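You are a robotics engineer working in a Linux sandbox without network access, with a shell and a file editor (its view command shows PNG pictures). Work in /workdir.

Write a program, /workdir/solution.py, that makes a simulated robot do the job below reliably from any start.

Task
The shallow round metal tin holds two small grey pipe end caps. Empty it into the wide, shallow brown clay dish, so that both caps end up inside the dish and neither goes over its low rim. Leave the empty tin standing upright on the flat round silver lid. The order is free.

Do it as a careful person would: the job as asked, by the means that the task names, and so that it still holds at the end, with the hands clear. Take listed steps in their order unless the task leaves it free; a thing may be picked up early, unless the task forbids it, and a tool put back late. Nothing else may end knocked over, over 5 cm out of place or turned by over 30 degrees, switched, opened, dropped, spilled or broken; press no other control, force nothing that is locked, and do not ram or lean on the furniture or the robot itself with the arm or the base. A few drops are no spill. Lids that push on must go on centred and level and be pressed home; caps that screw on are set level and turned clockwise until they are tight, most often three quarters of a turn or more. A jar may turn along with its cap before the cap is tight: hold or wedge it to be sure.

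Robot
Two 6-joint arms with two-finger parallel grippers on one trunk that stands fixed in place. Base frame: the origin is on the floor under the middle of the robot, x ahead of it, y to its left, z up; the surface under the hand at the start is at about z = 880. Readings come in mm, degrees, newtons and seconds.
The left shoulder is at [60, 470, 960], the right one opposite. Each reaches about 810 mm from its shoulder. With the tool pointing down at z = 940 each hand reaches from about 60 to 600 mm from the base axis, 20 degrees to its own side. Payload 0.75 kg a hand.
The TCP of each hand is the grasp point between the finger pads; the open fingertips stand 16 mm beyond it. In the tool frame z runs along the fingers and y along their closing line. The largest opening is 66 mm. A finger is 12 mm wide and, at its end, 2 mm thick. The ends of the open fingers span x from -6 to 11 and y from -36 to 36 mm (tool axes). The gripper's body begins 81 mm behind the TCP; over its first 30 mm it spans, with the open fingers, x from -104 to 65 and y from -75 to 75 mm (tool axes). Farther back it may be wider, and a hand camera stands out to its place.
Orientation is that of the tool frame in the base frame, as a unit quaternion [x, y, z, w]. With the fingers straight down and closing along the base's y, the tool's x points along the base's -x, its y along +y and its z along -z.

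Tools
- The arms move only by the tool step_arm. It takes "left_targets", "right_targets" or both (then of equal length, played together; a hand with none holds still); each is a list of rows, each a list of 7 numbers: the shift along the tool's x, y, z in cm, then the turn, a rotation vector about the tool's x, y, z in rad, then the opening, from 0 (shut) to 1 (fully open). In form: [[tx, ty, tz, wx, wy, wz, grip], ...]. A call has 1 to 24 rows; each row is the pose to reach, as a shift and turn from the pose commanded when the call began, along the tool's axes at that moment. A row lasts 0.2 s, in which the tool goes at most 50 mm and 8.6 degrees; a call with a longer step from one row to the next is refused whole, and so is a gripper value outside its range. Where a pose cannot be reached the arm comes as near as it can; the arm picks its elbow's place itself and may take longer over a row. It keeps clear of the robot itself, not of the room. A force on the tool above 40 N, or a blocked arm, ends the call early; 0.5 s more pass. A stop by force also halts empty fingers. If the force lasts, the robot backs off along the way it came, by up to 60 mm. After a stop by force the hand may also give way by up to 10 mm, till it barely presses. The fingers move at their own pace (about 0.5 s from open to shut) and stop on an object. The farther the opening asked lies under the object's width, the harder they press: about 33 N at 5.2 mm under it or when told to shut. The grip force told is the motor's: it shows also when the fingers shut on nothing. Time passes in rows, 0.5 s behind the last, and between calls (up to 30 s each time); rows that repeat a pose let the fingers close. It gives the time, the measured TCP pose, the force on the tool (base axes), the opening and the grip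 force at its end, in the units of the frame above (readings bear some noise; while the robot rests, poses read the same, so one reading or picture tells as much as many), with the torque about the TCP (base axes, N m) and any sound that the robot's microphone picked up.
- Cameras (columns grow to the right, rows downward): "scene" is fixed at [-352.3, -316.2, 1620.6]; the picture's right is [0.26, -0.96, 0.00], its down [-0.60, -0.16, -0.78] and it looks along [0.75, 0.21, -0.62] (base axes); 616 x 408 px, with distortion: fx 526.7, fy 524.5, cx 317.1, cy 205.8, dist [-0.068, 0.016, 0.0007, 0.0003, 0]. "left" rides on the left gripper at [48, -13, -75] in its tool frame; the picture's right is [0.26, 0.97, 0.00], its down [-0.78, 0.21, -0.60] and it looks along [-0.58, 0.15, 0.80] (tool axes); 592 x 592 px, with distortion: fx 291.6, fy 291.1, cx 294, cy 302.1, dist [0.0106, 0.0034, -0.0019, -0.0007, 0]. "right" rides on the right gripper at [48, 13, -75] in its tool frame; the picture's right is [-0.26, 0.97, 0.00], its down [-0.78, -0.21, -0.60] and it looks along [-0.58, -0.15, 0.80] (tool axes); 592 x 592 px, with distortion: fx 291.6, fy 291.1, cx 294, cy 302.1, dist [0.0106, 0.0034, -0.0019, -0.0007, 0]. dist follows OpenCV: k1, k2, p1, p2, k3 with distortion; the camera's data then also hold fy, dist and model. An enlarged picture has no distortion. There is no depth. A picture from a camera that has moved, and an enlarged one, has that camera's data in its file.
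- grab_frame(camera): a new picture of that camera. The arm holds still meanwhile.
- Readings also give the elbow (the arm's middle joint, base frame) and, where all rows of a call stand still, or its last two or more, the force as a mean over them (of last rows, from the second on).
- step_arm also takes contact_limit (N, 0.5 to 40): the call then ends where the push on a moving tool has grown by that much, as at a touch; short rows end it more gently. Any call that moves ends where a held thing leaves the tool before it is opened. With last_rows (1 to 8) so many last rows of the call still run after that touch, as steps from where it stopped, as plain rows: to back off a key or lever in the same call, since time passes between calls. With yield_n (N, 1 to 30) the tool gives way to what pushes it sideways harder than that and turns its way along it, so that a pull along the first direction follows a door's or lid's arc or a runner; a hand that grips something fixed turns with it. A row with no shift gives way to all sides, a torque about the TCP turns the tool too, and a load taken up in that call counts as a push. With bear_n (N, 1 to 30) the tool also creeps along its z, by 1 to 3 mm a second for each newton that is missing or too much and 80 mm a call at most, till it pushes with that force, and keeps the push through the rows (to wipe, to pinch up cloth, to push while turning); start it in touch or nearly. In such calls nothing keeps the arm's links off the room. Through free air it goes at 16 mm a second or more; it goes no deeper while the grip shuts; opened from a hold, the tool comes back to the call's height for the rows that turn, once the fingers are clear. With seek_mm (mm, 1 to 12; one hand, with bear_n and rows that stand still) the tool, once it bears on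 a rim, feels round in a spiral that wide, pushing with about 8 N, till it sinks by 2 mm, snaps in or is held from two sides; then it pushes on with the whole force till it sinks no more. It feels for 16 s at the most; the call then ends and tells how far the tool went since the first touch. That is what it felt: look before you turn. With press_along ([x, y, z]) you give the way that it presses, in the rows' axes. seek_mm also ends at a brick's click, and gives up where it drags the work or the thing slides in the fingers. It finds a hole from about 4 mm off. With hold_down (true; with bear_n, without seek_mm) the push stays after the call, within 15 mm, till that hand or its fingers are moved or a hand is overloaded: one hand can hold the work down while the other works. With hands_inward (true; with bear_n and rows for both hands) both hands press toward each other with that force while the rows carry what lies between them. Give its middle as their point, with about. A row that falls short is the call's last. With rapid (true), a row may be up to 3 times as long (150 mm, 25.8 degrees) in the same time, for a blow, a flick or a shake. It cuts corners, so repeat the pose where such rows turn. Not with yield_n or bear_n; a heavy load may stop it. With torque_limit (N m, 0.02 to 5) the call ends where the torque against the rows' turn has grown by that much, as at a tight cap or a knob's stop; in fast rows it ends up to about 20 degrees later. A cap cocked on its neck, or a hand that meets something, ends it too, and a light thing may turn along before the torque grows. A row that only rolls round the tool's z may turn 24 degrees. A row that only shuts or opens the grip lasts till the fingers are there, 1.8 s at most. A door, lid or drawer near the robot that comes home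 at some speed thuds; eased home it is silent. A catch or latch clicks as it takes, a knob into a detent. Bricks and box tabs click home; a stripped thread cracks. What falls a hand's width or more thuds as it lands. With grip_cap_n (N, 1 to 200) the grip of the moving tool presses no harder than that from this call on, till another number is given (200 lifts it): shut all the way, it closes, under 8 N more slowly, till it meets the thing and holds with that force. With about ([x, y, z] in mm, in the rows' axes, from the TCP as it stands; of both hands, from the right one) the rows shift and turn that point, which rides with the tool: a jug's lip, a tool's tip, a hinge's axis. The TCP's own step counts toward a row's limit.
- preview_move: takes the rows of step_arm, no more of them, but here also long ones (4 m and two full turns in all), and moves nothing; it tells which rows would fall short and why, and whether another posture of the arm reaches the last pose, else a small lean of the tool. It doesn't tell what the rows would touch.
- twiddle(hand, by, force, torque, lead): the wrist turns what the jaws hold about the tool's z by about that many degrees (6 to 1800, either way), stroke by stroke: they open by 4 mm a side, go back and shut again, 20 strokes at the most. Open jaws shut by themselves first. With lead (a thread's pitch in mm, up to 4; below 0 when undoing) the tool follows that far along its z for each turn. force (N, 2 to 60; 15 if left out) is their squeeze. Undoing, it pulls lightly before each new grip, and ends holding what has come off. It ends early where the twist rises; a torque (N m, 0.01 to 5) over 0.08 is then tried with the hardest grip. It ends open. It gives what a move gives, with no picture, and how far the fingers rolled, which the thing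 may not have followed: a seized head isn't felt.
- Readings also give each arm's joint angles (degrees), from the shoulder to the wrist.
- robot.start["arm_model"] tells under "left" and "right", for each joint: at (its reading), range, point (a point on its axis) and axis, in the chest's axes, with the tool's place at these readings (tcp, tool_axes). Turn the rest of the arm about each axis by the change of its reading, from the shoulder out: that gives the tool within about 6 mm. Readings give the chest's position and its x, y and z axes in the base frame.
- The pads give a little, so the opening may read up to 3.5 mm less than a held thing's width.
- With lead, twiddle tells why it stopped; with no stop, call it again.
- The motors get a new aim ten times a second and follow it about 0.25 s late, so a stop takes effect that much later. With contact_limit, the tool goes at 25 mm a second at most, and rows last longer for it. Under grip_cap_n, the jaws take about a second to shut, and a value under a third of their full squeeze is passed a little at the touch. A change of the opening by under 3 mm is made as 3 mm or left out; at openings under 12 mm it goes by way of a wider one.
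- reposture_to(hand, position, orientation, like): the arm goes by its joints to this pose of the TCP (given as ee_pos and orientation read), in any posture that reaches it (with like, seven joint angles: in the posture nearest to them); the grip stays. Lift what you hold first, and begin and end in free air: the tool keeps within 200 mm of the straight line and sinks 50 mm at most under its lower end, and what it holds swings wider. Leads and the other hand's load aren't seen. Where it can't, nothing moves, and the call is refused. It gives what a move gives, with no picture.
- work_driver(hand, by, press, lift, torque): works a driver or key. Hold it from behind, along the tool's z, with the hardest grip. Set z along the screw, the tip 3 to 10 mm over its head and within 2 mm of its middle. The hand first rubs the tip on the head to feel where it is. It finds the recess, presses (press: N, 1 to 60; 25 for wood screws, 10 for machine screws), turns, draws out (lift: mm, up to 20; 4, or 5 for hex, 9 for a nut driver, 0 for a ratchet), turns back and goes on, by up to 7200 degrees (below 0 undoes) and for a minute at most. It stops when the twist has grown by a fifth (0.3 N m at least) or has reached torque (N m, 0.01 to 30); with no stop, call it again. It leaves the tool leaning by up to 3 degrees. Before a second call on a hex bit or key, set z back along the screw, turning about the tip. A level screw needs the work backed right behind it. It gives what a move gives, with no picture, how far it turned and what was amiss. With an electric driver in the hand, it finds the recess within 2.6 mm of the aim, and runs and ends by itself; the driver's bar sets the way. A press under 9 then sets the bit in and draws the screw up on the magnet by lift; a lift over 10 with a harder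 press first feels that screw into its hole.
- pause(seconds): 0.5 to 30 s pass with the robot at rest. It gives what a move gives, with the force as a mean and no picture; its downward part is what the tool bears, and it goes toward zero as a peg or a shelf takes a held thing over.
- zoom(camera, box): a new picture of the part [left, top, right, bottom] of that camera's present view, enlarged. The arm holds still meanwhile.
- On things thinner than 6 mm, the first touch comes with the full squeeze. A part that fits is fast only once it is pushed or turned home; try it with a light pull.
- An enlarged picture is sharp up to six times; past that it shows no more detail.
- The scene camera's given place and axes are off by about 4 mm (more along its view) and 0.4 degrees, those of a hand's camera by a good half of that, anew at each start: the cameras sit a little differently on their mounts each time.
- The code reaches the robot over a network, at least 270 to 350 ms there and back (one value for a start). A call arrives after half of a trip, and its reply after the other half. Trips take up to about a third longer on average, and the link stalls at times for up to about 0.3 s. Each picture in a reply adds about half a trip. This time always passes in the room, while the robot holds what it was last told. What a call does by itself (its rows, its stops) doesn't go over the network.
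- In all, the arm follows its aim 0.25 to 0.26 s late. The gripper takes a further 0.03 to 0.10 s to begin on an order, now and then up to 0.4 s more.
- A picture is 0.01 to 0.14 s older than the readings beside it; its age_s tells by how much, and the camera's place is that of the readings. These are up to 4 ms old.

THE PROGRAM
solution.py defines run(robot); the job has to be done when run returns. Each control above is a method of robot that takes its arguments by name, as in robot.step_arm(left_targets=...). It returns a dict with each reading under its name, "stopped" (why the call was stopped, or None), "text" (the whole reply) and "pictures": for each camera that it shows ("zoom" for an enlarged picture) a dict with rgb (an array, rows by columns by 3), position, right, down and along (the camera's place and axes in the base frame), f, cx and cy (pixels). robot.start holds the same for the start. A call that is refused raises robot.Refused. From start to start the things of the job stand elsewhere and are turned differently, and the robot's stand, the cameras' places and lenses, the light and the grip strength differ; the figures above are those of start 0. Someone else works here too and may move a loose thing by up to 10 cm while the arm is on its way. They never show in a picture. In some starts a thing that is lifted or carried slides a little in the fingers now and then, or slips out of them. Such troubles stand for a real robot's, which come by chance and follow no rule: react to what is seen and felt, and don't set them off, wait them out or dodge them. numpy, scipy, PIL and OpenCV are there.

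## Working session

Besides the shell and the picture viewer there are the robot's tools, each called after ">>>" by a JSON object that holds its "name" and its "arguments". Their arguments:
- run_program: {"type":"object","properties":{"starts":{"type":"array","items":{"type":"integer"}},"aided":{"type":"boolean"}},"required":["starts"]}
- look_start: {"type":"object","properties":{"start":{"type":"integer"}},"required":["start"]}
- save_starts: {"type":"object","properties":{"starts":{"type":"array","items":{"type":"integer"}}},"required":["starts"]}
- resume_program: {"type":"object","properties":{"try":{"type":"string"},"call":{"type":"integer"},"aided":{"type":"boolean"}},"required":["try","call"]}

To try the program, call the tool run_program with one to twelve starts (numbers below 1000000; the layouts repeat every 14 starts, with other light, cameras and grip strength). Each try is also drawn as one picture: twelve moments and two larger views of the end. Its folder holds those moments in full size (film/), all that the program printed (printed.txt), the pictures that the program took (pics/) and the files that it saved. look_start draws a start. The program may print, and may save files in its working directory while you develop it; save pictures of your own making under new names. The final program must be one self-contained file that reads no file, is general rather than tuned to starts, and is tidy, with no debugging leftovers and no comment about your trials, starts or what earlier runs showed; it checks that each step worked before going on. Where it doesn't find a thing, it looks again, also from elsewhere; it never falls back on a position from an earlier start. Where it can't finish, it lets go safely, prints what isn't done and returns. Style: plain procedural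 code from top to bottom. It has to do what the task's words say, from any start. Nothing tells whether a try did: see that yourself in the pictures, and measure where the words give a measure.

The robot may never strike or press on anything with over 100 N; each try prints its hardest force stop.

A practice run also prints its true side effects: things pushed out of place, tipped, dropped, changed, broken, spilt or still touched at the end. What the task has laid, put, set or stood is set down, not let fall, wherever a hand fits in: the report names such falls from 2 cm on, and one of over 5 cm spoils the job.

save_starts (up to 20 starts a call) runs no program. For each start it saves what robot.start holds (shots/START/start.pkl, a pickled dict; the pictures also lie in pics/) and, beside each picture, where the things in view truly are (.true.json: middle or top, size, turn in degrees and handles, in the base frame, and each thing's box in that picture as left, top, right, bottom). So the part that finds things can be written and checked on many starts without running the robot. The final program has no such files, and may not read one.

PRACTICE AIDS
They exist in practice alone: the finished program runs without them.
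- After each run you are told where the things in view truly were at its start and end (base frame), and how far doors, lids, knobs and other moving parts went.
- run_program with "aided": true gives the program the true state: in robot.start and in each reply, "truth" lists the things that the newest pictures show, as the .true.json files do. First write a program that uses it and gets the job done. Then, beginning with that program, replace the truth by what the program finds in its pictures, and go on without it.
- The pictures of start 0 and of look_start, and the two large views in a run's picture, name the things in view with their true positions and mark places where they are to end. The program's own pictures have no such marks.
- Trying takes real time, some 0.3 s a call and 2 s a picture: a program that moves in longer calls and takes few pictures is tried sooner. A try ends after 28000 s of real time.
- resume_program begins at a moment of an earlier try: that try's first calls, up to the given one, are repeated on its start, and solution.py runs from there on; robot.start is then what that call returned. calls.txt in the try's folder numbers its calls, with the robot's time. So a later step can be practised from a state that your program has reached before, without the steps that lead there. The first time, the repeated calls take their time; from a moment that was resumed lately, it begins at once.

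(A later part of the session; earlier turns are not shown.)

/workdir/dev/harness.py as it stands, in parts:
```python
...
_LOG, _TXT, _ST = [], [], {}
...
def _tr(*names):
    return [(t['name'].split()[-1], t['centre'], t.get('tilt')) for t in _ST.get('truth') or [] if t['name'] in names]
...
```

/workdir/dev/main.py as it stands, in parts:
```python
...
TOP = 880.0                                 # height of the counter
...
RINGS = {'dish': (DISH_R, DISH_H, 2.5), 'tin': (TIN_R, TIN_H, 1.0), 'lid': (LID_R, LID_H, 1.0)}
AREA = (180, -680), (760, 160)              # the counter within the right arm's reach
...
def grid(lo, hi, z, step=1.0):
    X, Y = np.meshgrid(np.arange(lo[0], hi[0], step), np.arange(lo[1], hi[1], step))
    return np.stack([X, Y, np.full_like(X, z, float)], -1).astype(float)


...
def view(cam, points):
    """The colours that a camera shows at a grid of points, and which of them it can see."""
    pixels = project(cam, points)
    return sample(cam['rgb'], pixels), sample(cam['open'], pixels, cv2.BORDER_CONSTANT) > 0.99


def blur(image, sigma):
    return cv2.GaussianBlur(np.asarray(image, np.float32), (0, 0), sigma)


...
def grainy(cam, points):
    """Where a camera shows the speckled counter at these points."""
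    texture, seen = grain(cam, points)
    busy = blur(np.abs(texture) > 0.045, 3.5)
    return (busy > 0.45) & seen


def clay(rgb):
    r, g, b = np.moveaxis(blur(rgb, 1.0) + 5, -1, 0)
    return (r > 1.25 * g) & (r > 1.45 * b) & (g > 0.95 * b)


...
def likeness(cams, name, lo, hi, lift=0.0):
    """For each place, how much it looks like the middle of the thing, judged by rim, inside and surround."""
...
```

```bash
cd /workdir && cat dev/harness.py && ls runs runs/005_start4 && cat runs/005_start4/trace.txt
```

```text
# ================= development harness (not part of the final program)
import pickle as _pk, traceback as _tb, time as _time
np.set_printoptions(precision=1, suppress=True, linewidth=250)
_LOG, _TXT, _ST = [], [], {}
def _say(*a): _TXT.append(' '.join(str(x) for x in a))
def _slim(cam):
    if cam is None: return None
    if '_slim' not in cam or cam['_slim'][0] is not cam['open']:
        c = {k: v for k, v in cam.items() if k != '_slim'}
        c['rgb'] = cv2.imencode('.png', cam['rgb'].astype(np.uint8))[1]; c['open'] = cv2.imencode('.png', (cam['open'] * 255).astype(np.uint8))[1]
        cam['_slim'] = (cam['open'], c)
    return cam['_slim'][1]
def _tr(*names):
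    return [(t['name'].split()[-1], t['centre'], t.get('tilt')) for t in _ST.get('truth') or [] if t['name'] in names]
class _Proxy:
    def __init__(s, r): s.r = r; s.start = r.start; s.Refused = r.Refused; s.n = 0
    def __getattr__(s, name):
        def call(**k):
            s.n += 1; out = getattr(s.r, name)(**k); _ST['n'] = s.n
            if 'truth' in out: _ST['truth'] = out['truth']
            if 'clock' in out: _ST['t'] = out['clock']
            extra = {k: v for k, v in out.items() if not k.startswith(('left', 'right', 'chest')) and k not in ('text', 'clock', 'truth', 'pictures', 'taken', 'stopped') and 'times; it' not in k}
            if out.get('stopped') or extra: _say('  !! call', s.n, name, out.get('stopped'), extra)
            return out
        return call
def _wrap(name, after):
    f = globals().get(name)
    if f is None: return
    def g(*a, **k):
        out = f(*a, **k); after(out, *a, **k); return out
    globals()[name] = g
def _enter(name):
    f = globals().get(name)
    if f is None: return
    def g(*a, **k):
        _say('==', name, 'call', _ST.get('n'), 't', _ST.get('t'))
        try: return f(*a, **k)
        except Setback as e: _say('  SETBACK in', name, e); raise
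    globals()[name] = g
def _a_follow(out, S, poses, *a, **k):
    r = S['reply']; _say('  move c%d t%.0f' % (_ST['n'], r['clock']), here(S)[:3, 3], 'err', gap(here(S), poses[-1]), 'op', r['right_opening'], 'Fz', r['right_ft_force'][2], 'q', S['aim'].round(0))
def _a_look(out, S, *a, **k):
    _ST['S'] = S; _LOG.append(('look', _slim(out), {'truth': _ST.get('truth'), 'held': S['held'], 'at': dict(S['at']), 'n': _ST.get('n')}))
    _say('  look #%d' % (len(_LOG) - 1), out['located'], _tr('pad tin', 'pipe end cap'))
def _a_scene(out, S, *a, **k):
    _ST['S'] = S; _LOG.append(('scene', _slim(out), {'truth': _ST.get('truth'), 'held': S['held'], 'at': dict(S['at']), 'n': _ST.get('n')}))
def _a_like(out, cams, name, *a, **k):
    G, s = out; i = np.unravel_index(s.argmax(), s.shape); s2 = np.where(norm(G - G[i], axis=-1) > 25, s, 0)
    _say('   find', name, len(cams), G[i], '%.2f next %.2f' % (s[i], s2.max()), _tr({'tin': 'pad tin', 'lid': 'tin lid', 'dish': 'clay dish'}[name]))
def _a_rim(out, cams, *a, **k):
    _say('   rim', np.round(out[1], 2).tolist(), 'mid', place(out[0], [0, 0, -15]), 'tilt %.1f' % tilt_of(out[0]), _tr('pad tin'))
def _a_grip(out, S, *a, **k): _say('   held', out, gap(grip_pose(LEANS[0]) @ S['held'], np.eye(4)))
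def _a_stance(out, S, *a, **k):
    _say('   stance %.0f' % out[0], 'lean %.0f' % (180 - tilt_of(out[1]))); _LOG.append(('stance', None, {'clutter': clutter(S), 'bare': np.packbits(S['bare']), 'T': out[1], 'at': dict(S['at'])}))
_wrap('follow', _a_follow); _wrap('look', _a_look); _wrap('scene_view', _a_scene); _wrap('likeness', _a_like); _wrap('fit_rim', _a_rim)
_wrap('measure_grip', _a_grip); _wrap('stance', _a_stance)
for _n in ('things_in_tin', 'caps_in_dish'): _wrap(_n, lambda out, *a, _n=_n, **k: _say('  ', _n, out))
for _n in ('survey', 'grip_tin', 'pour', 'stand_on_lid', 'set_down', 'inspect', 'recover', 'fetch_cap'): _enter(_n)
_run = run
def run(robot):
    _ST['truth'] = robot.start.get('truth'); t0 = _time.process_time()
    try: _run(_Proxy(robot))
    except Exception: _say(_tb.format_exc()); print('CRASH', _tb.format_exc()[-300:])
    finally:
        _say('cpu %.0f' % (_time.process_time() - t0), 'errors', _ST['S']['errors'], 'lag', _ST['S']['lag'].tolist().__repr__()[:0])
        open('trace.txt', 'w').write('\n'.join(_TXT) + '\n'); _pk.dump(_LOG, open('log.pkl', 'wb'))
runs:
002_start4
003_start1
003_start4
004_start4
005_start4

runs/005_start4:
calls.txt
film
film.png
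log.pkl
pics
printed.txt
solution.py
trace.txt
== survey call None t None
   find dish 1 [ 456. -306.  917.] 0.73 next 0.29 [('dish', [460.0, -310.0, 898.0], 0)]
   find tin 1 [ 457. -167.  910.] 0.44 next 0.33 [('tin', [460.0, -170.0, 895.0], 0)]
   find lid 1 [446. -44. 884.] 0.51 next 0.40 [('lid', [447.0, -48.0, 882.0], 0)]
  look #1 True [('cap', [460.0, -150.0, 893.0], 0), ('cap', [460.0, -190.0, 893.0], 0), ('tin', [460.0, -170.0, 895.0], 0)]
  move c7 t13 [ 327.3 -196.1 1110.7] err [-0.   1.   2.   0.2 -0.3  0.2] op 66.0 Fz -10.4 q [ 44.   5.  75.  -0. 101.  44.]
  look #2 True [('cap', [460.0, -150.0, 893.0], 0), ('cap', [460.0, -190.0, 893.0], 0), ('tin', [460.0, -170.0, 895.0], 0)]
  move c9 t20 [ 435.1 -158.2 1015.8] err [ 0.6 -1.2 -4.2 -0.3  0.5 -0.9] op 66.0 Fz 1.9 q [ 50.  19.  80. -33.  78. -97.]
  look #3 True [('cap', [460.0, -150.0, 893.0], 0), ('cap', [460.0, -190.0, 893.0], 0), ('tin', [460.0, -170.0, 895.0], 0)]
   find dish 1 [ 456.4 -305.8  917. ] 0.52 next 0.42 [('dish', [460.0, -310.0, 898.0], 0)]
   find tin 1 [ 459.4 -167.1  910. ] 0.30 next 0.09 [('tin', [460.0, -170.0, 895.0], 0)]
   find lid 1 [445.9 -45.2 884. ] 0.73 next 0.69 [('lid', [447.0, -48.0, 882.0], 0)]
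== grip_tin call 10 t 20.3
   stance -45 lean 40
  move c11 t25 [ 423.7 -194.9  973.3] err [-0.9  2.2 -2.4 -0.2  0.1  0.4] op 49.9 Fz 4.5 q [ 50.  23.  84. -37.  85. -75.]
  look #5 True [('cap', [460.0, -150.0, 893.0], 0), ('cap', [460.0, -190.0, 893.0], 0), ('tin', [460.0, -170.0, 895.0], 0)]
   find tin 1 [ 456.8 -166.1  910. ] 0.10 next 0.05 [('tin', [460.0, -170.0, 895.0], 0)]
  SETBACK in grip_tin the tin is not where it was
Traceback (most recent call last):
  File "solution.py", line 865, in run
    try: _run(_Proxy(robot))
         ~~~~^^^^^^^^^^^^^^^
  File "solution.py", line 796, in run
    grip_tin(S)
    ~~~~~~~~^^^
  File "solution.py", line 840, in g
    try: return f(*a, **k)
                ~^^^^^^^^^
  File "solution.py", line 647, in grip_tin
    raise Setback('the tin is not where it was')
<run_path>.Setback: the tin is not where it was

cpu 13 errors [  1.   -0.3   0.   -3.6  -3.9  -0.5 -17.6   8.7  -0.4  -0.2   0.1   0.    1.2   0.3  -3.1  -0.1  -0.1  -0.1] lag 
```

```bash
cd /workdir && sed -n 365,450p dev/main.py; cat dev/mont.py; ls runs/005_start4/pics
```

```text
                                    texture[patch], cv2.TM_CCOEFF_NORMED)
            a, b = np.unravel_index(fit.argmax(), fit.shape)
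            if fit[a, b] > 0.5 and 0 < a < fit.shape[0] - 1 and 0 < b < fit.shape[1] - 1:
                fine = [(u - w) / (2 * (u - 2 * v + w) - 1e-9) for u, v, w in (fit[a, b - 1:b + 2], fit[a - 1:a + 2, b])]
                pairs.append((G[i, j], G[top + a + half, left + b + half] + [*fine, 0]))
    return np.array(pairs).reshape(-1, 2, 3)


def locate(S, cam, doubt):
    """The camera's true pose from the counter's grain, or None. doubt: how far off it may be, in mm."""
    for reach, tolerance in ((doubt, 3.0), (8, 1.5), (4, 1.0)):
        pairs = grain_matches(S, cam, reach)
        if len(pairs) < 12:
            return None
        warp, good = cv2.findHomography(pairs[:, 0, :2].copy(), pairs[:, 1, :2].copy(), cv2.RANSAC, tolerance)
        if warp is None or good.sum() < 12:
            return None
        pairs = pairs[good.ravel() > 0]
        pixels = project(cam, pairs[:, 0])

        def misses(v):
            off = project(dict(cam, T=cam['T'] @ nudge(v)), pairs[:, 1]) - pixels
            return np.r_[np.nan_to_num(off, nan=99).ravel(), v / [30, 30, 30, 6, 6, 6]]

        best = least_squares(misses, np.zeros(6), loss='soft_l1')
        cam = dict(cam, T=cam['T'] @ nudge(best.x))
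    spread = 0.4 * np.sqrt(np.diag(inv(best.jac.T @ best.jac)))
    return cam['T'] if spread[:3].max() < 0.8 else None


def eye(S):
    return S['mount'] @ nudge(S['errors'][12:])


def calibrate(S, q, camera):
    """Fit the errors of the joints, the map and the camera's mount to all sightings so far."""
    S['sightings'].append((q, camera))
    usual = np.r_[1, 1, 1, 3, 3, 3, 12, 12, 4, 0.5, 0.5, 0.5, 1.5, 1.5, 4, 0.3, 0.3, 0.3]
    middle = pose(p=(*np.mean(AREA, 0), TOP))

    def misses(e):
        world, mount = middle @ nudge(e[6:12]) @ inv(middle), S['mount'] @ nudge(e[12:])
        offs = [gap(world @ forward(S['arm'], q + e[:6]) @ mount, T) / [0.7, 0.7, 0.7, 0.2, 0.2, 0.2]
                for q, T in S['sightings']]
        return np.r_[np.ravel(offs), e / usual]

    if S['held'] is None:
        S['errors'] = least_squares(misses, S['errors'], loss='soft_l1', f_scale=2, max_nfev=8).x
    S['world'] = camera @ inv(forward(S['arm'], q + S['errors'][:6]) @ eye(S))


def past_fingers(S, cam):
    """Which pixels of a hand picture the fingers leave free."""
    opening = round(S['reply']['right_opening'] / 2) * 2
    if opening not in S['masks']:
        sight = rays(cam, cam['open'].shape, 4)
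        gaps = [hand_gap(place(S['mount'], sight * depth), opening) for depth in np.arange(16, 115, 2.5)]
        free = (np.min(gaps, 0) > 1.2).astype(np.float32)
        S['masks'][opening] = cv2.resize(free, cam['open'].shape[::-1])
    return S['masks'][opening]


def look(S, picture=None, fix=True):
    """A hand picture with its true pose. 'located' tells whether the counter confirmed that pose."""
    cam = camera_of(picture or S['robot'].grab_frame(camera='right')['pictures']['right'])
    q = solve(S['arm'], cam['T'] @ inv(S['mount']), read_joints(S))[0]
    cam.update(T=true_pose(S, q) @ eye(S), open=past_fingers(S, cam))
    found = locate(S, cam, 20 if len(S['sightings']) > 1 else 45) if fix else None
    if found is not None:
        calibrate(S, q, found)
        cam['T'] = found
    return dict(cam, located=found is not None, tool=cam['T'] @ inv(eye(S)))


# ---------------------------------------------------------------- finding things

def grainy(cam, points):
    """Where a camera shows the speckled counter at these points."""
    texture, seen = grain(cam, points)
    busy = blur(np.abs(texture) > 0.045, 3.5)
    return (busy > 0.45) & seen


def clay(rgb):
    r, g, b = np.moveaxis(blur(rgb, 1.0) + 5, -1, 0)
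    return (r > 1.25 * g) & (r > 1.45 * b) & (g > 0.95 * b)
import sys
from PIL import Image, ImageDraw
def mont(files,out,cols=3,scale=1.0):
    ims=[Image.open(f).convert('RGB') for f in files]
    ims=[i.resize((int(i.width*scale),int(i.height*scale))) for i in ims]
    w=max(i.width for i in ims); h=max(i.height for i in ims)
    W=Image.new('RGB',(w*cols,h*((len(ims)+cols-1)//cols)))
    for k,(i,f) in enumerate(zip(ims,files)):
        ImageDraw.Draw(i).text((3,3),f.split('/')[-1],fill=(255,255,0))
        W.paste(i,((k%cols)*w,(k//cols)*h))
    W.save(out)
if __name__=='__main__':
    mont(sys.argv[4:],sys.argv[1],int(sys.argv[2]),float(sys.argv[3]))
000_left.json
000_left.png
000_right.json
000_right.png
000_scene.json
000_scene.png
001_zoom.json
001_zoom.png
002_zoom.json
002_zoom.png
003_zoom.json
003_zoom.png
004_zoom.json
004_zoom.png
005_zoom.json
005_zoom.png
006_zoom.json
006_zoom.png
010_right.json
010_right.png
013_right.json
013_right.png
015_right.json
015_right.png
```

```bash
cd /workdir && cat > dev/off.py <<'EOF'
import pickle, sys, os, glob, json
import numpy as np, cv2
exec(open('/workdir/dev/main.py').read(), globals())
np.set_printoptions(precision=2, suppress=True, linewidth=200)
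def load(run):
    L = pickle.load(open(f'/workdir/runs/{run}/log.pkl','rb'))
    out=[]
    for kind, cam, info in L:
        if cam is not None:
            cam=dict(cam); cam['rgb']=cv2.imdecode(cam['rgb'],1).astype(np.float32); cam['open']=cv2.imdecode(cam['open'],0).astype(np.float32)/255
        out.append((kind,cam,info))
    return out
def u8(a):
    a=np.asarray(a)
    if a.dtype==bool: a=a*255
    a=np.clip(a,0,255).astype(np.uint8)
    return np.dstack([a]*3) if a.ndim==2 else a
def top(a):  # x ahead -> up, y left -> left
    return np.ascontiguousarray(np.transpose(u8(a),(1,0,2))[::-1,::-1])
def sheet(ims, cols, out, scale=1):
    ims=[u8(i) for i in ims]
    if scale!=1: ims=[cv2.resize(i,None,fx=scale,fy=scale,interpolation=cv2.INTER_AREA if scale<1 else cv2.INTER_LINEAR) for i in ims]
    h=max(i.shape[0] for i in ims); w=max(i.shape[1] for i in ims)
    W=np.zeros((h*((len(ims)+cols-1)//cols),w*cols,3),np.uint8)
    for k,i in enumerate(ims): W[(k//cols)*h:(k//cols)*h+i.shape[0],(k%cols)*w:(k%cols)*w+i.shape[1]]=i
    cv2.imwrite(out,W[...,::-1])
def tru(info,name):
    return [np.array(t['centre']) for t in info['truth'] or [] if t['name']==name]
EOF
cat > dev/v1.py <<'EOF'
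from off import *
L=load('005_start4')
ims=[]
for k in (0,2,3,5):
    cam=L[k][1]
    G=grid((320,-400),(600,20),TOP+30)
    rgb,seen=view(cam,G)
    ims+= [top(rgb*seen[...,None]), top(grainy(cam,G)), top(likeness([cam],'tin',(320,-400),(600,20))[1]*400), top(likeness([cam],'lid',(320,-400),(600,20))[1]*300)]
sheet(ims,4,'/tmp/a.png')
EOF
cd dev && python3 v1.py
```

```text
(no output)
```

View /tmp/a.png

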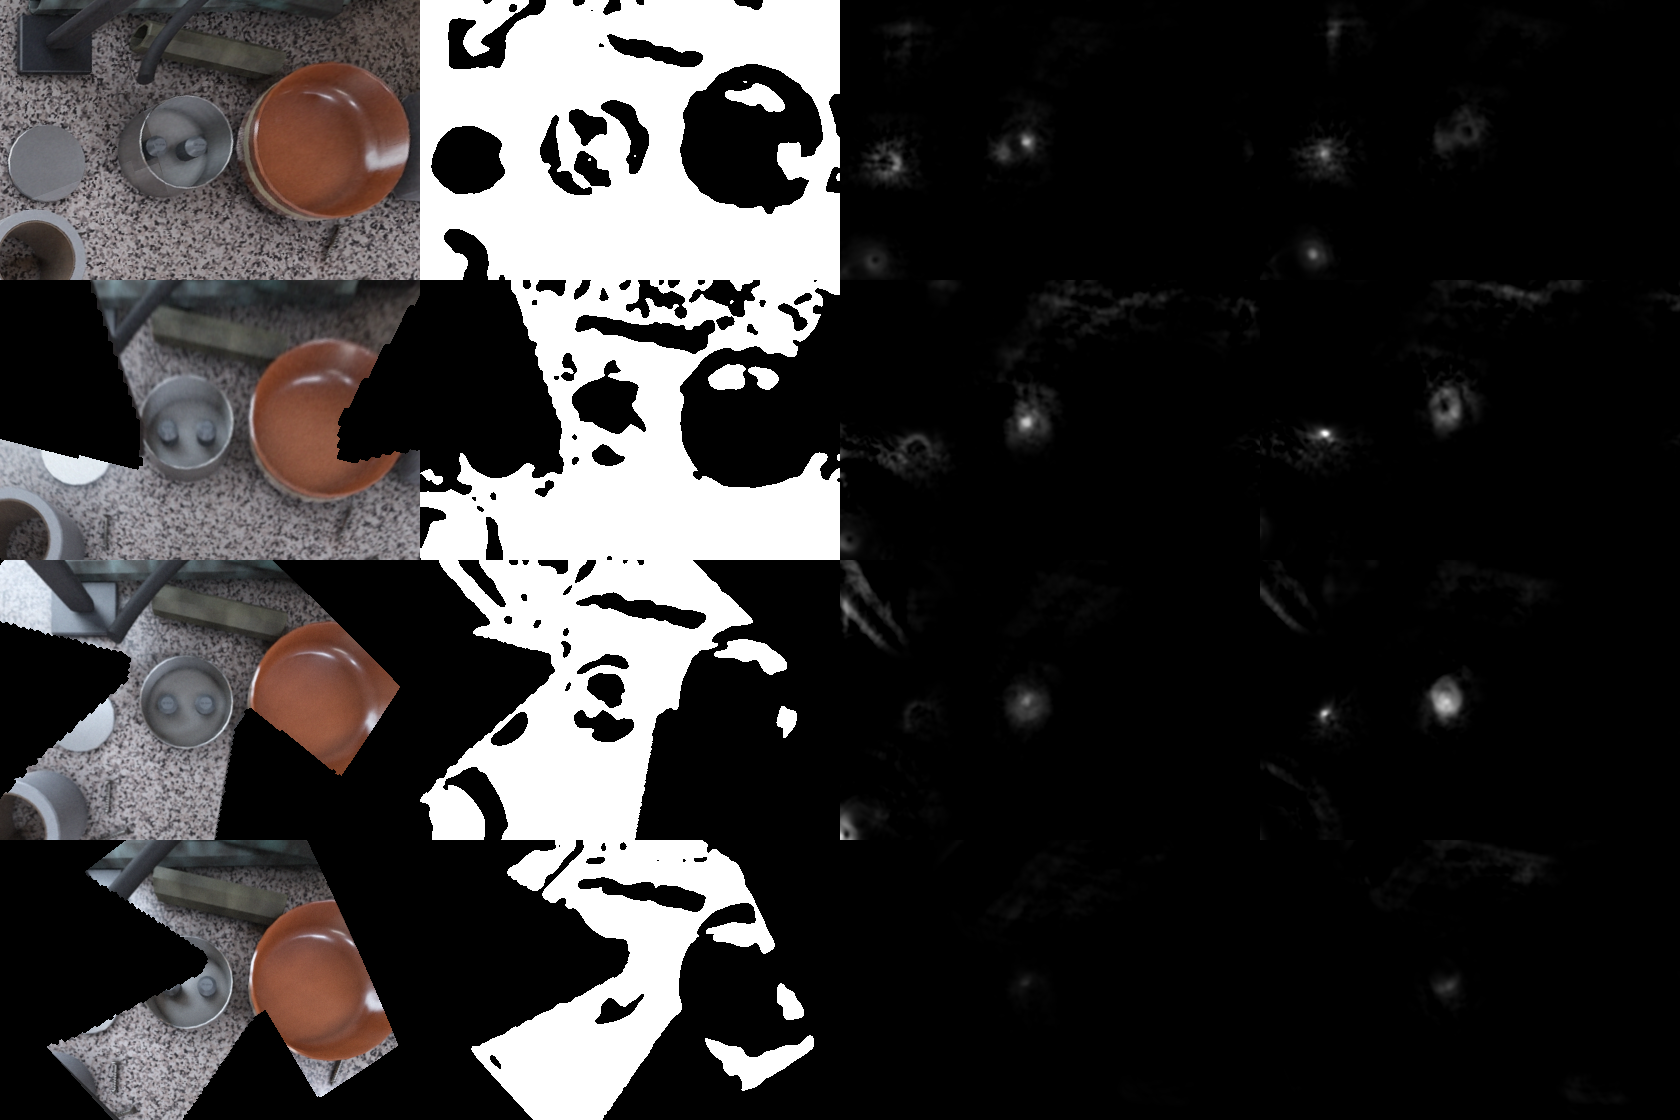

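```bash
cd /workdir/dev && cat > v2.py <<'EOF'
from off import *
L=load('005_start4')
ims=[]
for k in (2,3,5):
    cam=L[k][1]
    im=cam['rgb'].copy()
    e=cv2.morphologyEx((cam['open']>0.99).astype(np.uint8),cv2.MORPH_GRADIENT,np.ones((3,3)))
    im[e>0]=(255,0,0)
    ims.append(im)
sheet(ims,3,'/tmp/a.png')
EOF
python3 v2.py
```

```text
(no output)
```

View /tmp/a.png

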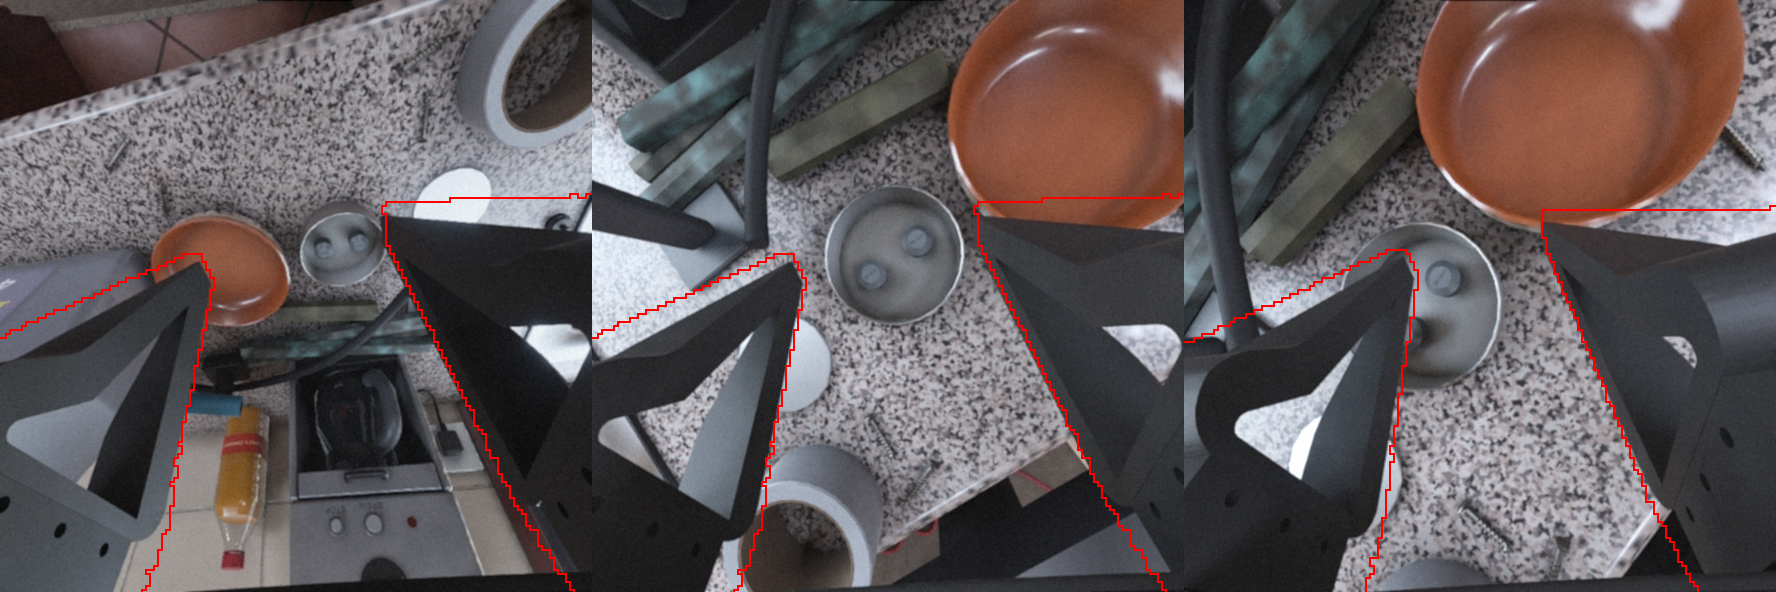

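```bash
cd /workdir/dev && cat > v1.py <<'EOF'
from off import *
L=load('005_start4')
def speck(cam,G,s=2.0):
    rgb,seen=view(cam,G)
    g=np.log(rgb.mean(2)+10); g=blur(g,0.6)-blur(g,2.0)
    gx,gy=cv2.Sobel(g,-1,1,0)/8,cv2.Sobel(g,-1,0,1)/8
    a,b,c=blur(gx*gx,s),blur(gy*gy,s),blur(gx*gy,s)
    return np.sqrt(np.maximum((a+b)/2-np.sqrt(((a-b)/2)**2+c*c),0))*seen
ims=[]
for k in (0,1,2,3,5):
    cam=L[k][1]
    G=grid((320,-400),(600,20),TOP)
    rgb,seen=view(cam,G)
    sp=speck(cam,G)
    ref=np.percentile(sp[seen],75); print(k,ref)
    m=(cv2.medianBlur(np.clip(sp/ref*100,0,255).astype(np.uint8),9))
    ims+= [top(rgb*seen[...,None]), top(sp/ref*150), top(m*1.5), top(m>45)]
sheet(ims,4,'/tmp/a.png')
EOF
python3 v1.py
```

```text
0 0.06293746
1 0.035379525
2 0.029353477
3 0.03679178
5 0.042504065
```

View /tmp/a.png

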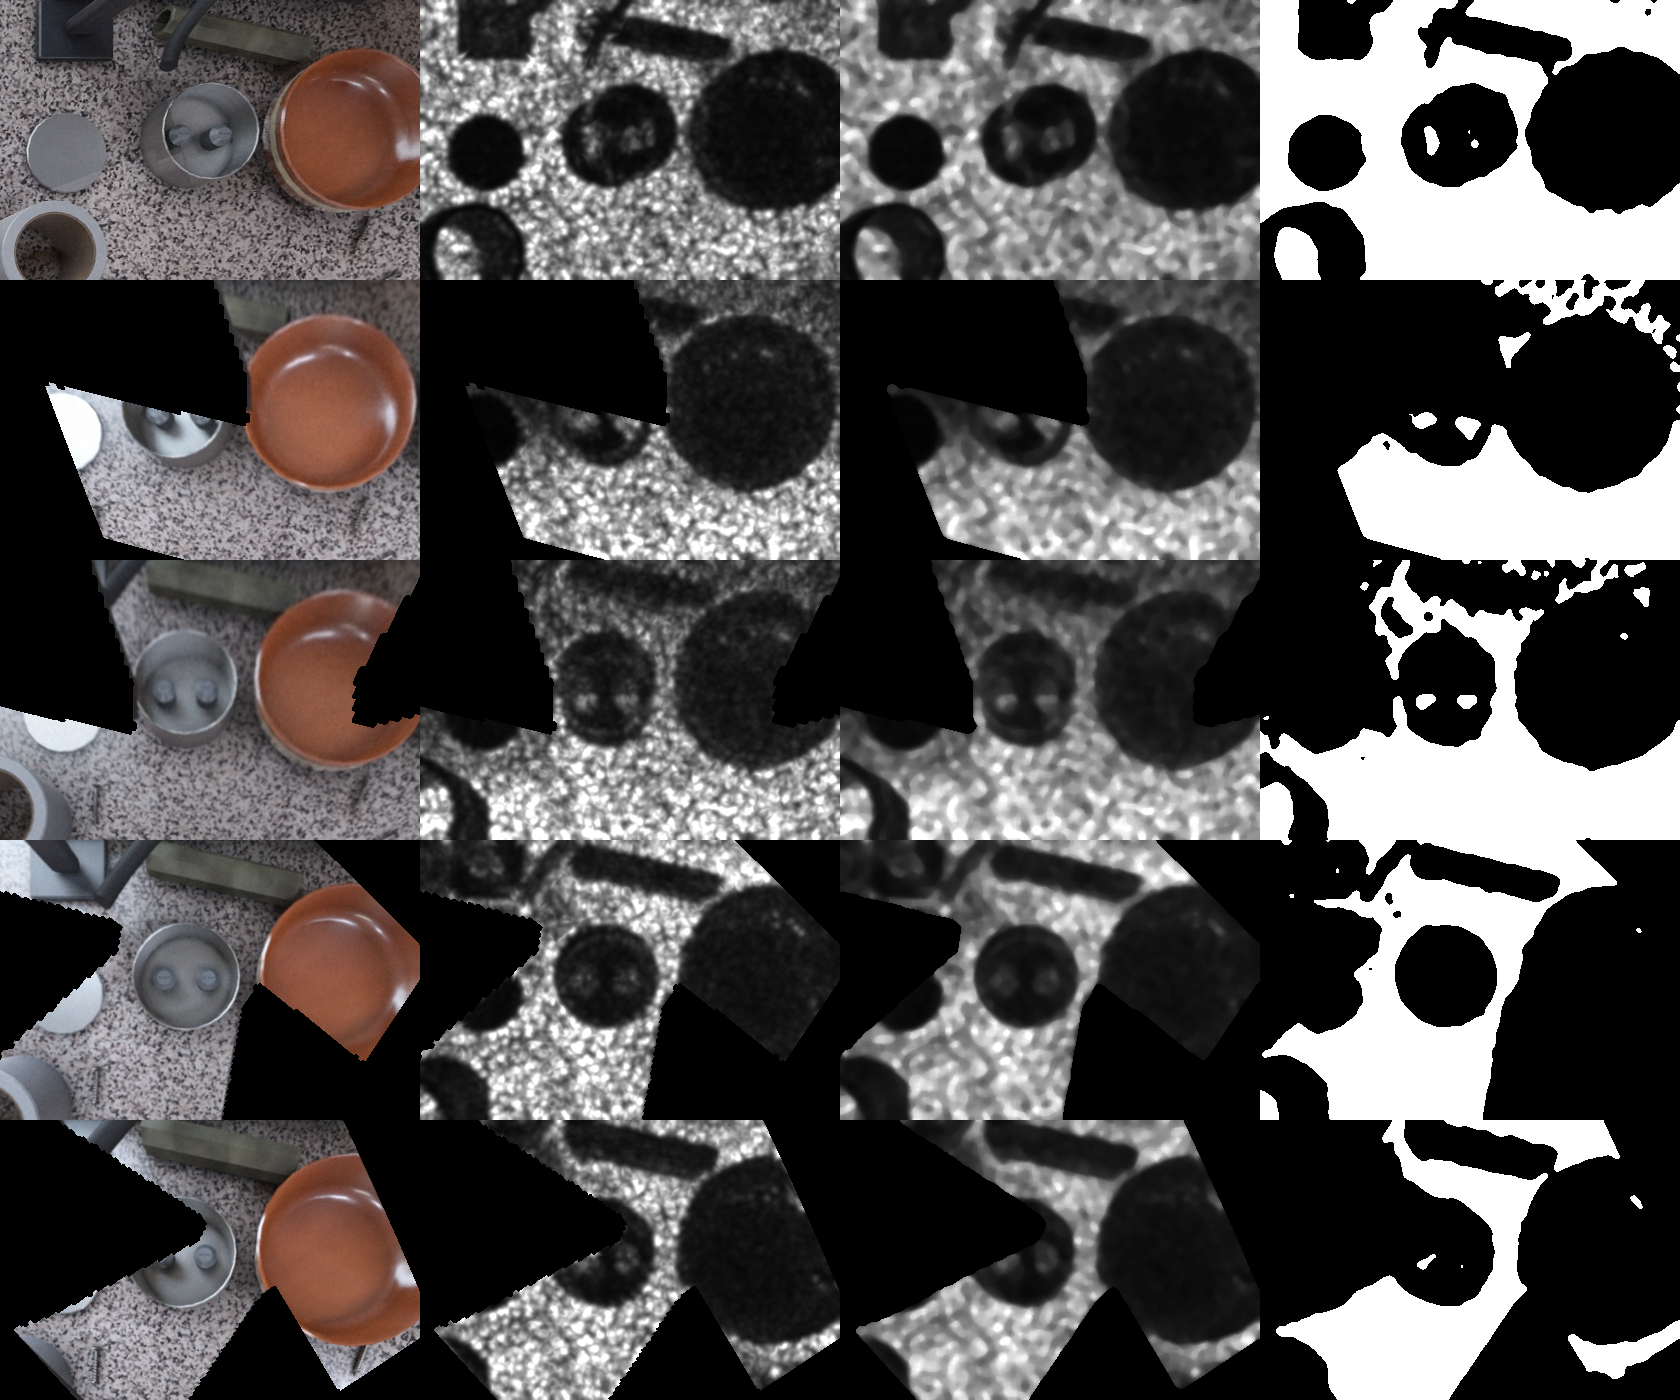

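```bash
cd /workdir && python3 - <<'EOF'
import re
s=open('dev/main.py').read()
old=s[s.index('def grainy(cam, points):'):s.index('def clay(rgb):')]
new='''def grainy(cam, points):
    """Where a camera shows the speckled counter: fine contrast in all directions, unlike an edge."""
    rgb, seen = view(cam, points)
    grey = np.log(rgb.mean(2) + 10)
    dy, dx = np.gradient(blur(grey, 0.8) - blur(grey, 2.1))
    a, b, c = blur(dx * dx, 2), blur(dy * dy, 2), blur(dx * dy, 2)
    least = np.sqrt(np.maximum((a + b) / 2 - np.hypot((a - b) / 2, c), 0))
    usual = max(np.percentile(least[seen], 80), 0.025) if seen.any() else 1
    return (cv2.medianBlur((least > 0.42 * usual).astype(np.uint8), 9) > 0) & seen


'''
s=s.replace(old,new)
open('dev/main.py','w').write(s)
h=open('dev/harness.py').read()
h=h.replace("_run = run\n","""_GUIDE = True
_find = find
def find(S, cams, name, lo, hi, *a, **k):
    t = _tr({'tin': 'pad tin', 'lid': 'tin lid', 'dish': 'clay dish'}[name])
    if t: _ST['last' + name] = np.array(t[0][1][:2])
    if _GUIDE and 'last' + name in _ST:
        return _find(S, cams, name, _ST['last' + name] - 16, _ST['last' + name] + 16, least=0.02)
    return _find(S, cams, name, lo, hi, *a, **k)
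_run = run
""")
open('dev/harness.py','w').write(h)
EOF
cd dev && cat > v3.py <<'EOF'
from off import *
L=load('005_start4')
for k in (0,1,2,3,5):
    cam=L[k][1]
    for name in RINGS:
        G,s=likeness([cam],name,*AREA); i=np.unravel_index(s.argmax(),s.shape); s2=np.where(norm(G-G[i],axis=-1)>25,s,0)
        print(k,name,G[i],'%.2f %.2f'%(s[i],s2.max()),G[np.unravel_index(s2.argmax(),s.shape)])
EOF
python3 v3.py; cd ..; cat dev/main.py dev/harness.py > solution.py
```

```text
0 dish [ 456. -306.  917.] 0.74 0.29 [ 439. -280.  917.]
0 tin [ 457. -166.  910.] 0.83 0.41 [335. -11. 910.]
0 lid [446. -44. 884.] 0.51 0.41 [346. -35. 884.]
1 dish [ 457. -307.  917.] 0.79 0.39 [ 435. -319.  917.]
1 tin [ 455. -168.  910.] 0.65 0.42 [421. -66. 910.]
1 lid [444. -44. 884.] 0.77 0.52 [ 459. -163.  884.]
2 dish [ 457. -307.  917.] 0.78 0.37 [ 431. -310.  917.]
2 tin [ 456. -168.  910.] 0.74 0.37 [ 224. -294.  910.]
2 lid [446. -46. 884.] 0.89 0.49 [ 457. -170.  884.]
3 dish [ 456. -306.  917.] 0.52 0.42 [ 431. -281.  917.]
3 tin [ 458. -167.  910.] 0.69 0.49 [ 711. -137.  910.]
3 lid [447. -45. 884.] 0.84 0.67 [ 458. -167.  884.]
5 dish [ 458. -307.  917.] 0.77 0.34 [ 431. -301.  917.]
5 tin [ 457. -165.  910.] 0.70 0.29 [ 620. -269.  910.]
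5 lid [ 454. -170.  884.] 0.80 0.33 [ 479. -168.  884.]
```

>>> {"name": "run_program", "arguments": {"starts": [4,1,7,10], "aided": true}}

```text
start 4: the program ran to its end; ended at 110 s after 58 calls; force stops 0; side effects: none; picture: runs/006_start4/film.png
truly, at the start (base frame, mm): pipe end cap middle [460.0, -150.0, 893.0], turned -90.0 degrees; clay dish middle [460.0, -310.0, 898.0], turned -90.0 degrees; pipe end cap middle [460.0, -190.0, 893.0], turned -90.0 degrees; pad tin middle [460.0, -170.0, 895.0], turned -90.0 degrees; tin lid middle [447.0, -48.0, 882.0], turned -167.0 degrees; forty millimetre deck screw middle [366.0, -343.0, 883.0], turned -20.0 degrees; forty millimetre deck screw middle [318.0, -361.0, 883.0], turned -60.0 degrees; motor oil can middle [455.0, -515.0, 1047.0], turned -94.0 degrees; tap spout middle [632.0, 569.0, 976.0], turned to -40.0 degrees (shut -60.0, open 60.0); rusty nipple middle [559.0, -204.0, 894.0], turned -102.0 degrees; coffee maker stop button middle [671.0, -230.0, 1112.0], slid to -0.0 (shut 0.0, open 4.0); forty millimetre deck screw middle [312.0, -85.0, 883.0], turned -72.0 degrees; forty millimetre deck screw middle [355.0, -80.0, 883.0], turned -5.0 degrees; pole clamp middle [553.0, -55.0, 1059.0], turned -90.0 degrees; brew button middle [673.0, -190.0, 1112.0], slid to -0.0 (shut 0.0, open 4.0); black hose middle [638.0, -346.0, 913.0]
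truly, at the end (base frame, mm): pipe end cap middle [468.0, -340.0, 893.0], turned -32.0 degrees; clay dish middle [460.0, -310.0, 898.0], turned -90.0 degrees; pipe end cap middle [414.0, -326.0, 895.0], turned -164.0 degrees; pad tin middle [448.0, -47.0, 899.0], turned -20.0 degrees; forty millimetre deck screw middle [366.0, -343.0, 883.0], turned -20.0 degrees; forty millimetre deck screw middle [318.0, -361.0, 883.0], turned -60.0 degrees; rusty nipple middle [559.0, -204.0, 894.0], turned -102.0 degrees; motor oil can middle [455.0, -515.0, 1047.0], turned -94.0 degrees; black hose middle [638.0, -346.0, 913.0]; corroded flat bar middle [621.0, -190.0, 912.0], turned -102.0 degrees; old pipe middle [614.0, -188.0, 892.0], turned -89.0 degrees; sprinkler base middle [640.0, -393.0, 931.0], turned -90.0 degrees; coffee maker stop button middle [671.0, -230.0, 1112.0], slid to -0.0 (shut 0.0, open 4.0); corroded pipe middle [641.0, -195.0, 891.0], turned -89.0 degrees; forty millimetre deck screw middle [355.0, -80.0, 883.0], turned -5.0 degrees; brew button middle [673.0, -190.0, 1112.0], slid to -0.0 (shut 0.0, open 4.0)
truly, parts that move: tap spout turns from -60 (shut) to 60 (open) degrees: -40 at the start, -40 to -40 on the way, -40 at the end; coffee maker stop button slides from 0 (shut) to 4 (open) mm: -0 at the start, -0 to -0 on the way, -0 at the end; brew button slides from 0 (shut) to 4 (open) mm: -0 at the start, -0 to -0 on the way, -0 at the end; tap lever turns from 0 (shut) to 30 (open) degrees: -0 at the start, -0 to -0 on the way, -0 at the end

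start 1: the program ran to its end; ended at 36 s after 19 calls; force stops 0; side effects: pad tin is still touched; picture: runs/006_start1/film.png
truly, at the start (base frame, mm): pipe end cap middle [560.0, -150.0, 893.0], turned -90.0 degrees; clay dish middle [560.0, -310.0, 898.0], turned -90.0 degrees; pipe end cap middle [560.0, -190.0, 893.0], turned -90.0 degrees; pad tin middle [560.0, -170.0, 895.0], turned -90.0 degrees; tin lid middle [544.0, -63.0, 882.0], turned -1.0 degrees; forty millimetre deck screw middle [418.0, -361.0, 883.0], turned -60.0 degrees; forty millimetre deck screw middle [466.0, -343.0, 883.0], turned -20.0 degrees; duct tape middle [436.0, -7.0, 905.0], turned -90.0 degrees; motor oil can middle [555.0, -515.0, 1047.0], turned -94.0 degrees; pole clamp middle [653.0, -55.0, 1059.0], turned -90.0 degrees
truly, at the end (base frame, mm): pipe end cap middle [558.0, -151.0, 940.0], turned -92.0 degrees; clay dish middle [560.0, -310.0, 898.0], turned -90.0 degrees; pipe end cap middle [557.0, -191.0, 939.0], turned -92.0 degrees; pad tin middle [557.0, -172.0, 941.0], turned -92.0 degrees; tin lid middle [544.0, -63.0, 882.0], turned -1.0 degrees; forty millimetre deck screw middle [455.0, -80.0, 883.0], turned -5.0 degrees; rusty nipple middle [659.0, -204.0, 894.0], turned -102.0 degrees; forty millimetre deck screw middle [412.0, -85.0, 883.0], turned -72.0 degrees; forty millimetre deck screw middle [466.0, -343.0, 883.0], turned -20.0 degrees; old pipe middle [714.0, -188.0, 892.0], turned -89.0 degrees; corroded flat bar middle [721.0, -190.0, 912.0], turned -102.0 degrees; duct tape middle [436.0, -6.0, 905.0], turned -90.0 degrees; pole clamp middle [653.0, -55.0, 1059.0], turned -90.0 degrees; corroded pipe middle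 [741.0, -195.0, 891.0], turned -89.0 degrees; black hose middle [738.0, -345.0, 913.0]; drip emitter middle [596.0, 69.0, 890.0], turned -90.0 degrees
truly, parts that move: brew button slides from 0 (shut) to 4 (open) mm: -0 at the start, -0 to -0 on the way, -0 at the end; coffee maker stop button slides from 0 (shut) to 4 (open) mm: -0 at the start, -0 to -0 on the way, -0 at the end
CRASH  line 684, in carry
    follow(S, lifted, **how)
    ~~~~~~^^^^^^^^^^^^^^^^^^
  File "solution.py", line 837, in g
    out = f(*a, **k); after(out, *a, **k); return out
  File "solution.py", line 225, in follow
    raise Setback('a place is out of reach')
<run_path>.Setback: a place is out of reach

start 7: the program ran to its end; ended at 62 s after 33 calls; force stops 0; side effects: pad tin tipped; pad tin is still touched; picture: runs/006_start7/film.png
truly, at the start (base frame, mm): pipe end cap middle [460.0, -150.0, 893.0], turned -90.0 degrees; clay dish middle [460.0, -310.0, 898.0], turned -90.0 degrees; pipe end cap middle [460.0, -190.0, 893.0], turned -90.0 degrees; pad tin middle [460.0, -170.0, 895.0], turned -90.0 degrees; tin lid middle [448.0, -40.0, 882.0], turned -91.0 degrees; duct tape middle [336.0, -7.0, 905.0], turned -90.0 degrees; forty millimetre deck screw middle [312.0, -85.0, 883.0], turned -72.0 degrees; forty millimetre deck screw middle [355.0, -80.0, 883.0], turned -5.0 degrees; forty millimetre deck screw middle [318.0, -361.0, 883.0], turned -60.0 degrees; forty millimetre deck screw middle [366.0, -343.0, 883.0], turned -20.0 degrees; motor oil can middle [455.0, -515.0, 1047.0], turned -94.0 degrees; pole clamp middle [553.0, -55.0, 1059.0], turned -90.0 degrees; drip emitter middle [496.0, 69.0, 890.0], turned -90.0 degrees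; rusty nipple middle [559.0, -204.0, 894.0], turned -102.0 degrees; coffee maker stop button middle [671.0, -230.0, 1112.0], slid to -0.0 (shut 0.0, open 4.0); brew button middle [673.0, -190.0, 1112.0], slid to -0.0 (shut 0.0, open 4.0)
truly, at the end (base frame, mm): pipe end cap middle [413.0, -327.0, 895.0], turned 74.0 degrees; clay dish middle [460.0, -310.0, 898.0], turned -90.0 degrees; pipe end cap middle [427.0, -309.0, 893.0], turned 81.0 degrees; pad tin middle [438.0, -316.0, 962.0], turned 84.0 degrees; tin lid middle [448.0, -40.0, 882.0], turned -91.0 degrees; rusty nipple middle [559.0, -204.0, 894.0], turned -102.0 degrees; duct tape middle [336.0, -7.0, 905.0], turned -90.0 degrees; forty millimetre deck screw middle [355.0, -80.0, 883.0], turned -5.0 degrees; forty millimetre deck screw middle [312.0, -85.0, 883.0], turned -72.0 degrees; old pipe middle [614.0, -188.0, 892.0], turned -89.0 degrees; corroded flat bar middle [621.0, -190.0, 912.0], turned -102.0 degrees; black hose middle [638.0, -345.0, 913.0]; corroded pipe middle [641.0, -195.0, 891.0], turned -89.0 degrees; motor oil can middle [455.0, -515.0, 1047.0], turned -94.0 degrees; sprinkler base middle [640.0, -393.0, 931.0], turned -90.0 degrees; pole clamp middle [553.0, -55.0, 1059.0], turned -90.0 degrees
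truly, parts that move: coffee maker stop button slides from 0 (shut) to 4 (open) mm: -0 at the start, -0 to -0 on the way, -0 at the end; brew button slides from 0 (shut) to 4 (open) mm: -0 at the start, -0 to -0 on the way, -0 at the end
CRASH ^^^^^^^^^^^^^^^^^^^^^^^^^^^^^^^^^^^^^^^^^^^^^^^^^^^^^^^^^^^^^^^^^^^^^^^^^^^^^
  File "solution.py", line 837, in g
    out = f(*a, **k); after(out, *a, **k); return out
  File "solution.py", line 225, in follow
    raise Setback('a place is out of reach')
<run_path>.Setback: a place is out of reach

start 10: the program ran to its end; ended at 70 s after 38 calls; force stops 0; side effects: pad tin tipped; pad tin is still touched; picture: runs/006_start10/film.png
truly, at the start (base frame, mm): pipe end cap middle [460.0, -150.0, 893.0], turned -90.0 degrees; clay dish middle [460.0, -310.0, 898.0], turned -90.0 degrees; pipe end cap middle [460.0, -190.0, 893.0], turned -90.0 degrees; pad tin middle [460.0, -170.0, 895.0], turned -90.0 degrees; tin lid middle [452.0, -45.0, 882.0], turned -179.0 degrees; forty millimetre deck screw middle [318.0, -361.0, 883.0], turned -60.0 degrees; forty millimetre deck screw middle [366.0, -343.0, 883.0], turned -20.0 degrees; tap spout middle [632.0, 569.0, 976.0], turned to -40.0 degrees (shut -60.0, open 60.0); motor oil can middle [455.0, -515.0, 1047.0], turned -94.0 degrees; forty millimetre deck screw middle [312.0, -85.0, 883.0], turned -72.0 degrees; forty millimetre deck screw middle [355.0, -80.0, 883.0], turned -5.0 degrees; tap lever middle [726.0, 472.0, 998.0], turned to -0.0 degrees (shut 0.0, open 30.0); rusty nipple middle [559.0, -204.0, 894.0], turned -102.0 degrees; duct tape middle [336.0, -7.0, 905.0], turned -90.0 degrees; pole clamp middle [553.0, -55.0,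 1059.0], turned -90.0 degrees; coffee maker stop button middle [671.0, -230.0, 1112.0], slid to -0.0 (shut 0.0, open 4.0)
truly, at the end (base frame, mm): pipe end cap middle [439.0, -341.0, 893.0], turned 102.0 degrees; clay dish middle [460.0, -310.0, 898.0], turned -90.0 degrees; pad tin middle [431.0, -317.0, 960.0], turned 88.0 degrees; tin lid middle [452.0, -45.0, 882.0], turned -179.0 degrees; forty millimetre deck screw middle [366.0, -343.0, 883.0], turned -20.0 degrees; rusty nipple middle [559.0, -204.0, 894.0], turned -102.0 degrees; forty millimetre deck screw middle [355.0, -80.0, 883.0], turned -5.0 degrees; forty millimetre deck screw middle [312.0, -85.0, 883.0], turned -72.0 degrees; old pipe middle [614.0, -188.0, 892.0], turned -89.0 degrees; corroded flat bar middle [621.0, -190.0, 912.0], turned -102.0 degrees; black hose middle [638.0, -345.0, 913.0]; motor oil can middle [455.0, -515.0, 1047.0], turned -94.0 degrees; corroded pipe middle [641.0, -195.0, 891.0], turned -89.0 degrees; sprinkler base middle [640.0, -393.0, 931.0], turned -90.0 degrees; tap spout middle [632.0, 569.0, 976.0], turned to -40.0 degrees (shut -60.0, open 60.0); duct tape middle [336.0, -7.0, 905.0], turned -90.0 degrees
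truly, parts that move: tap spout turns from -60 (shut) to 60 (open) degrees: -40 at the start, -40 to -40 on the way, -40 at the end; tap lever turns from 0 (shut) to 30 (open) degrees: -0 at the start, -0 to -0 on the way, -0 at the end; coffee maker stop button slides from 0 (shut) to 4 (open) mm: -0 at the start, -0 to -0 on the way, -0 at the end; brew button slides from 0 (shut) to 4 (open) mm: -0 at the start, -0 to -0 on the way, -0 at the end
CRASH ^^^^^^^^^^^^^^^^^^^^^^^^^^^^^^^^^^^^^^^^^^^^^^^^^^^^^^^^^^^^^^^^^^^^^^^^^^^^^
  File "solution.py", line 837, in g
    out = f(*a, **k); after(out, *a, **k); return out
  File "solution.py", line 225, in follow
    raise Setback('a place is out of reach')
<run_path>.Setback: a place is out of reach
```

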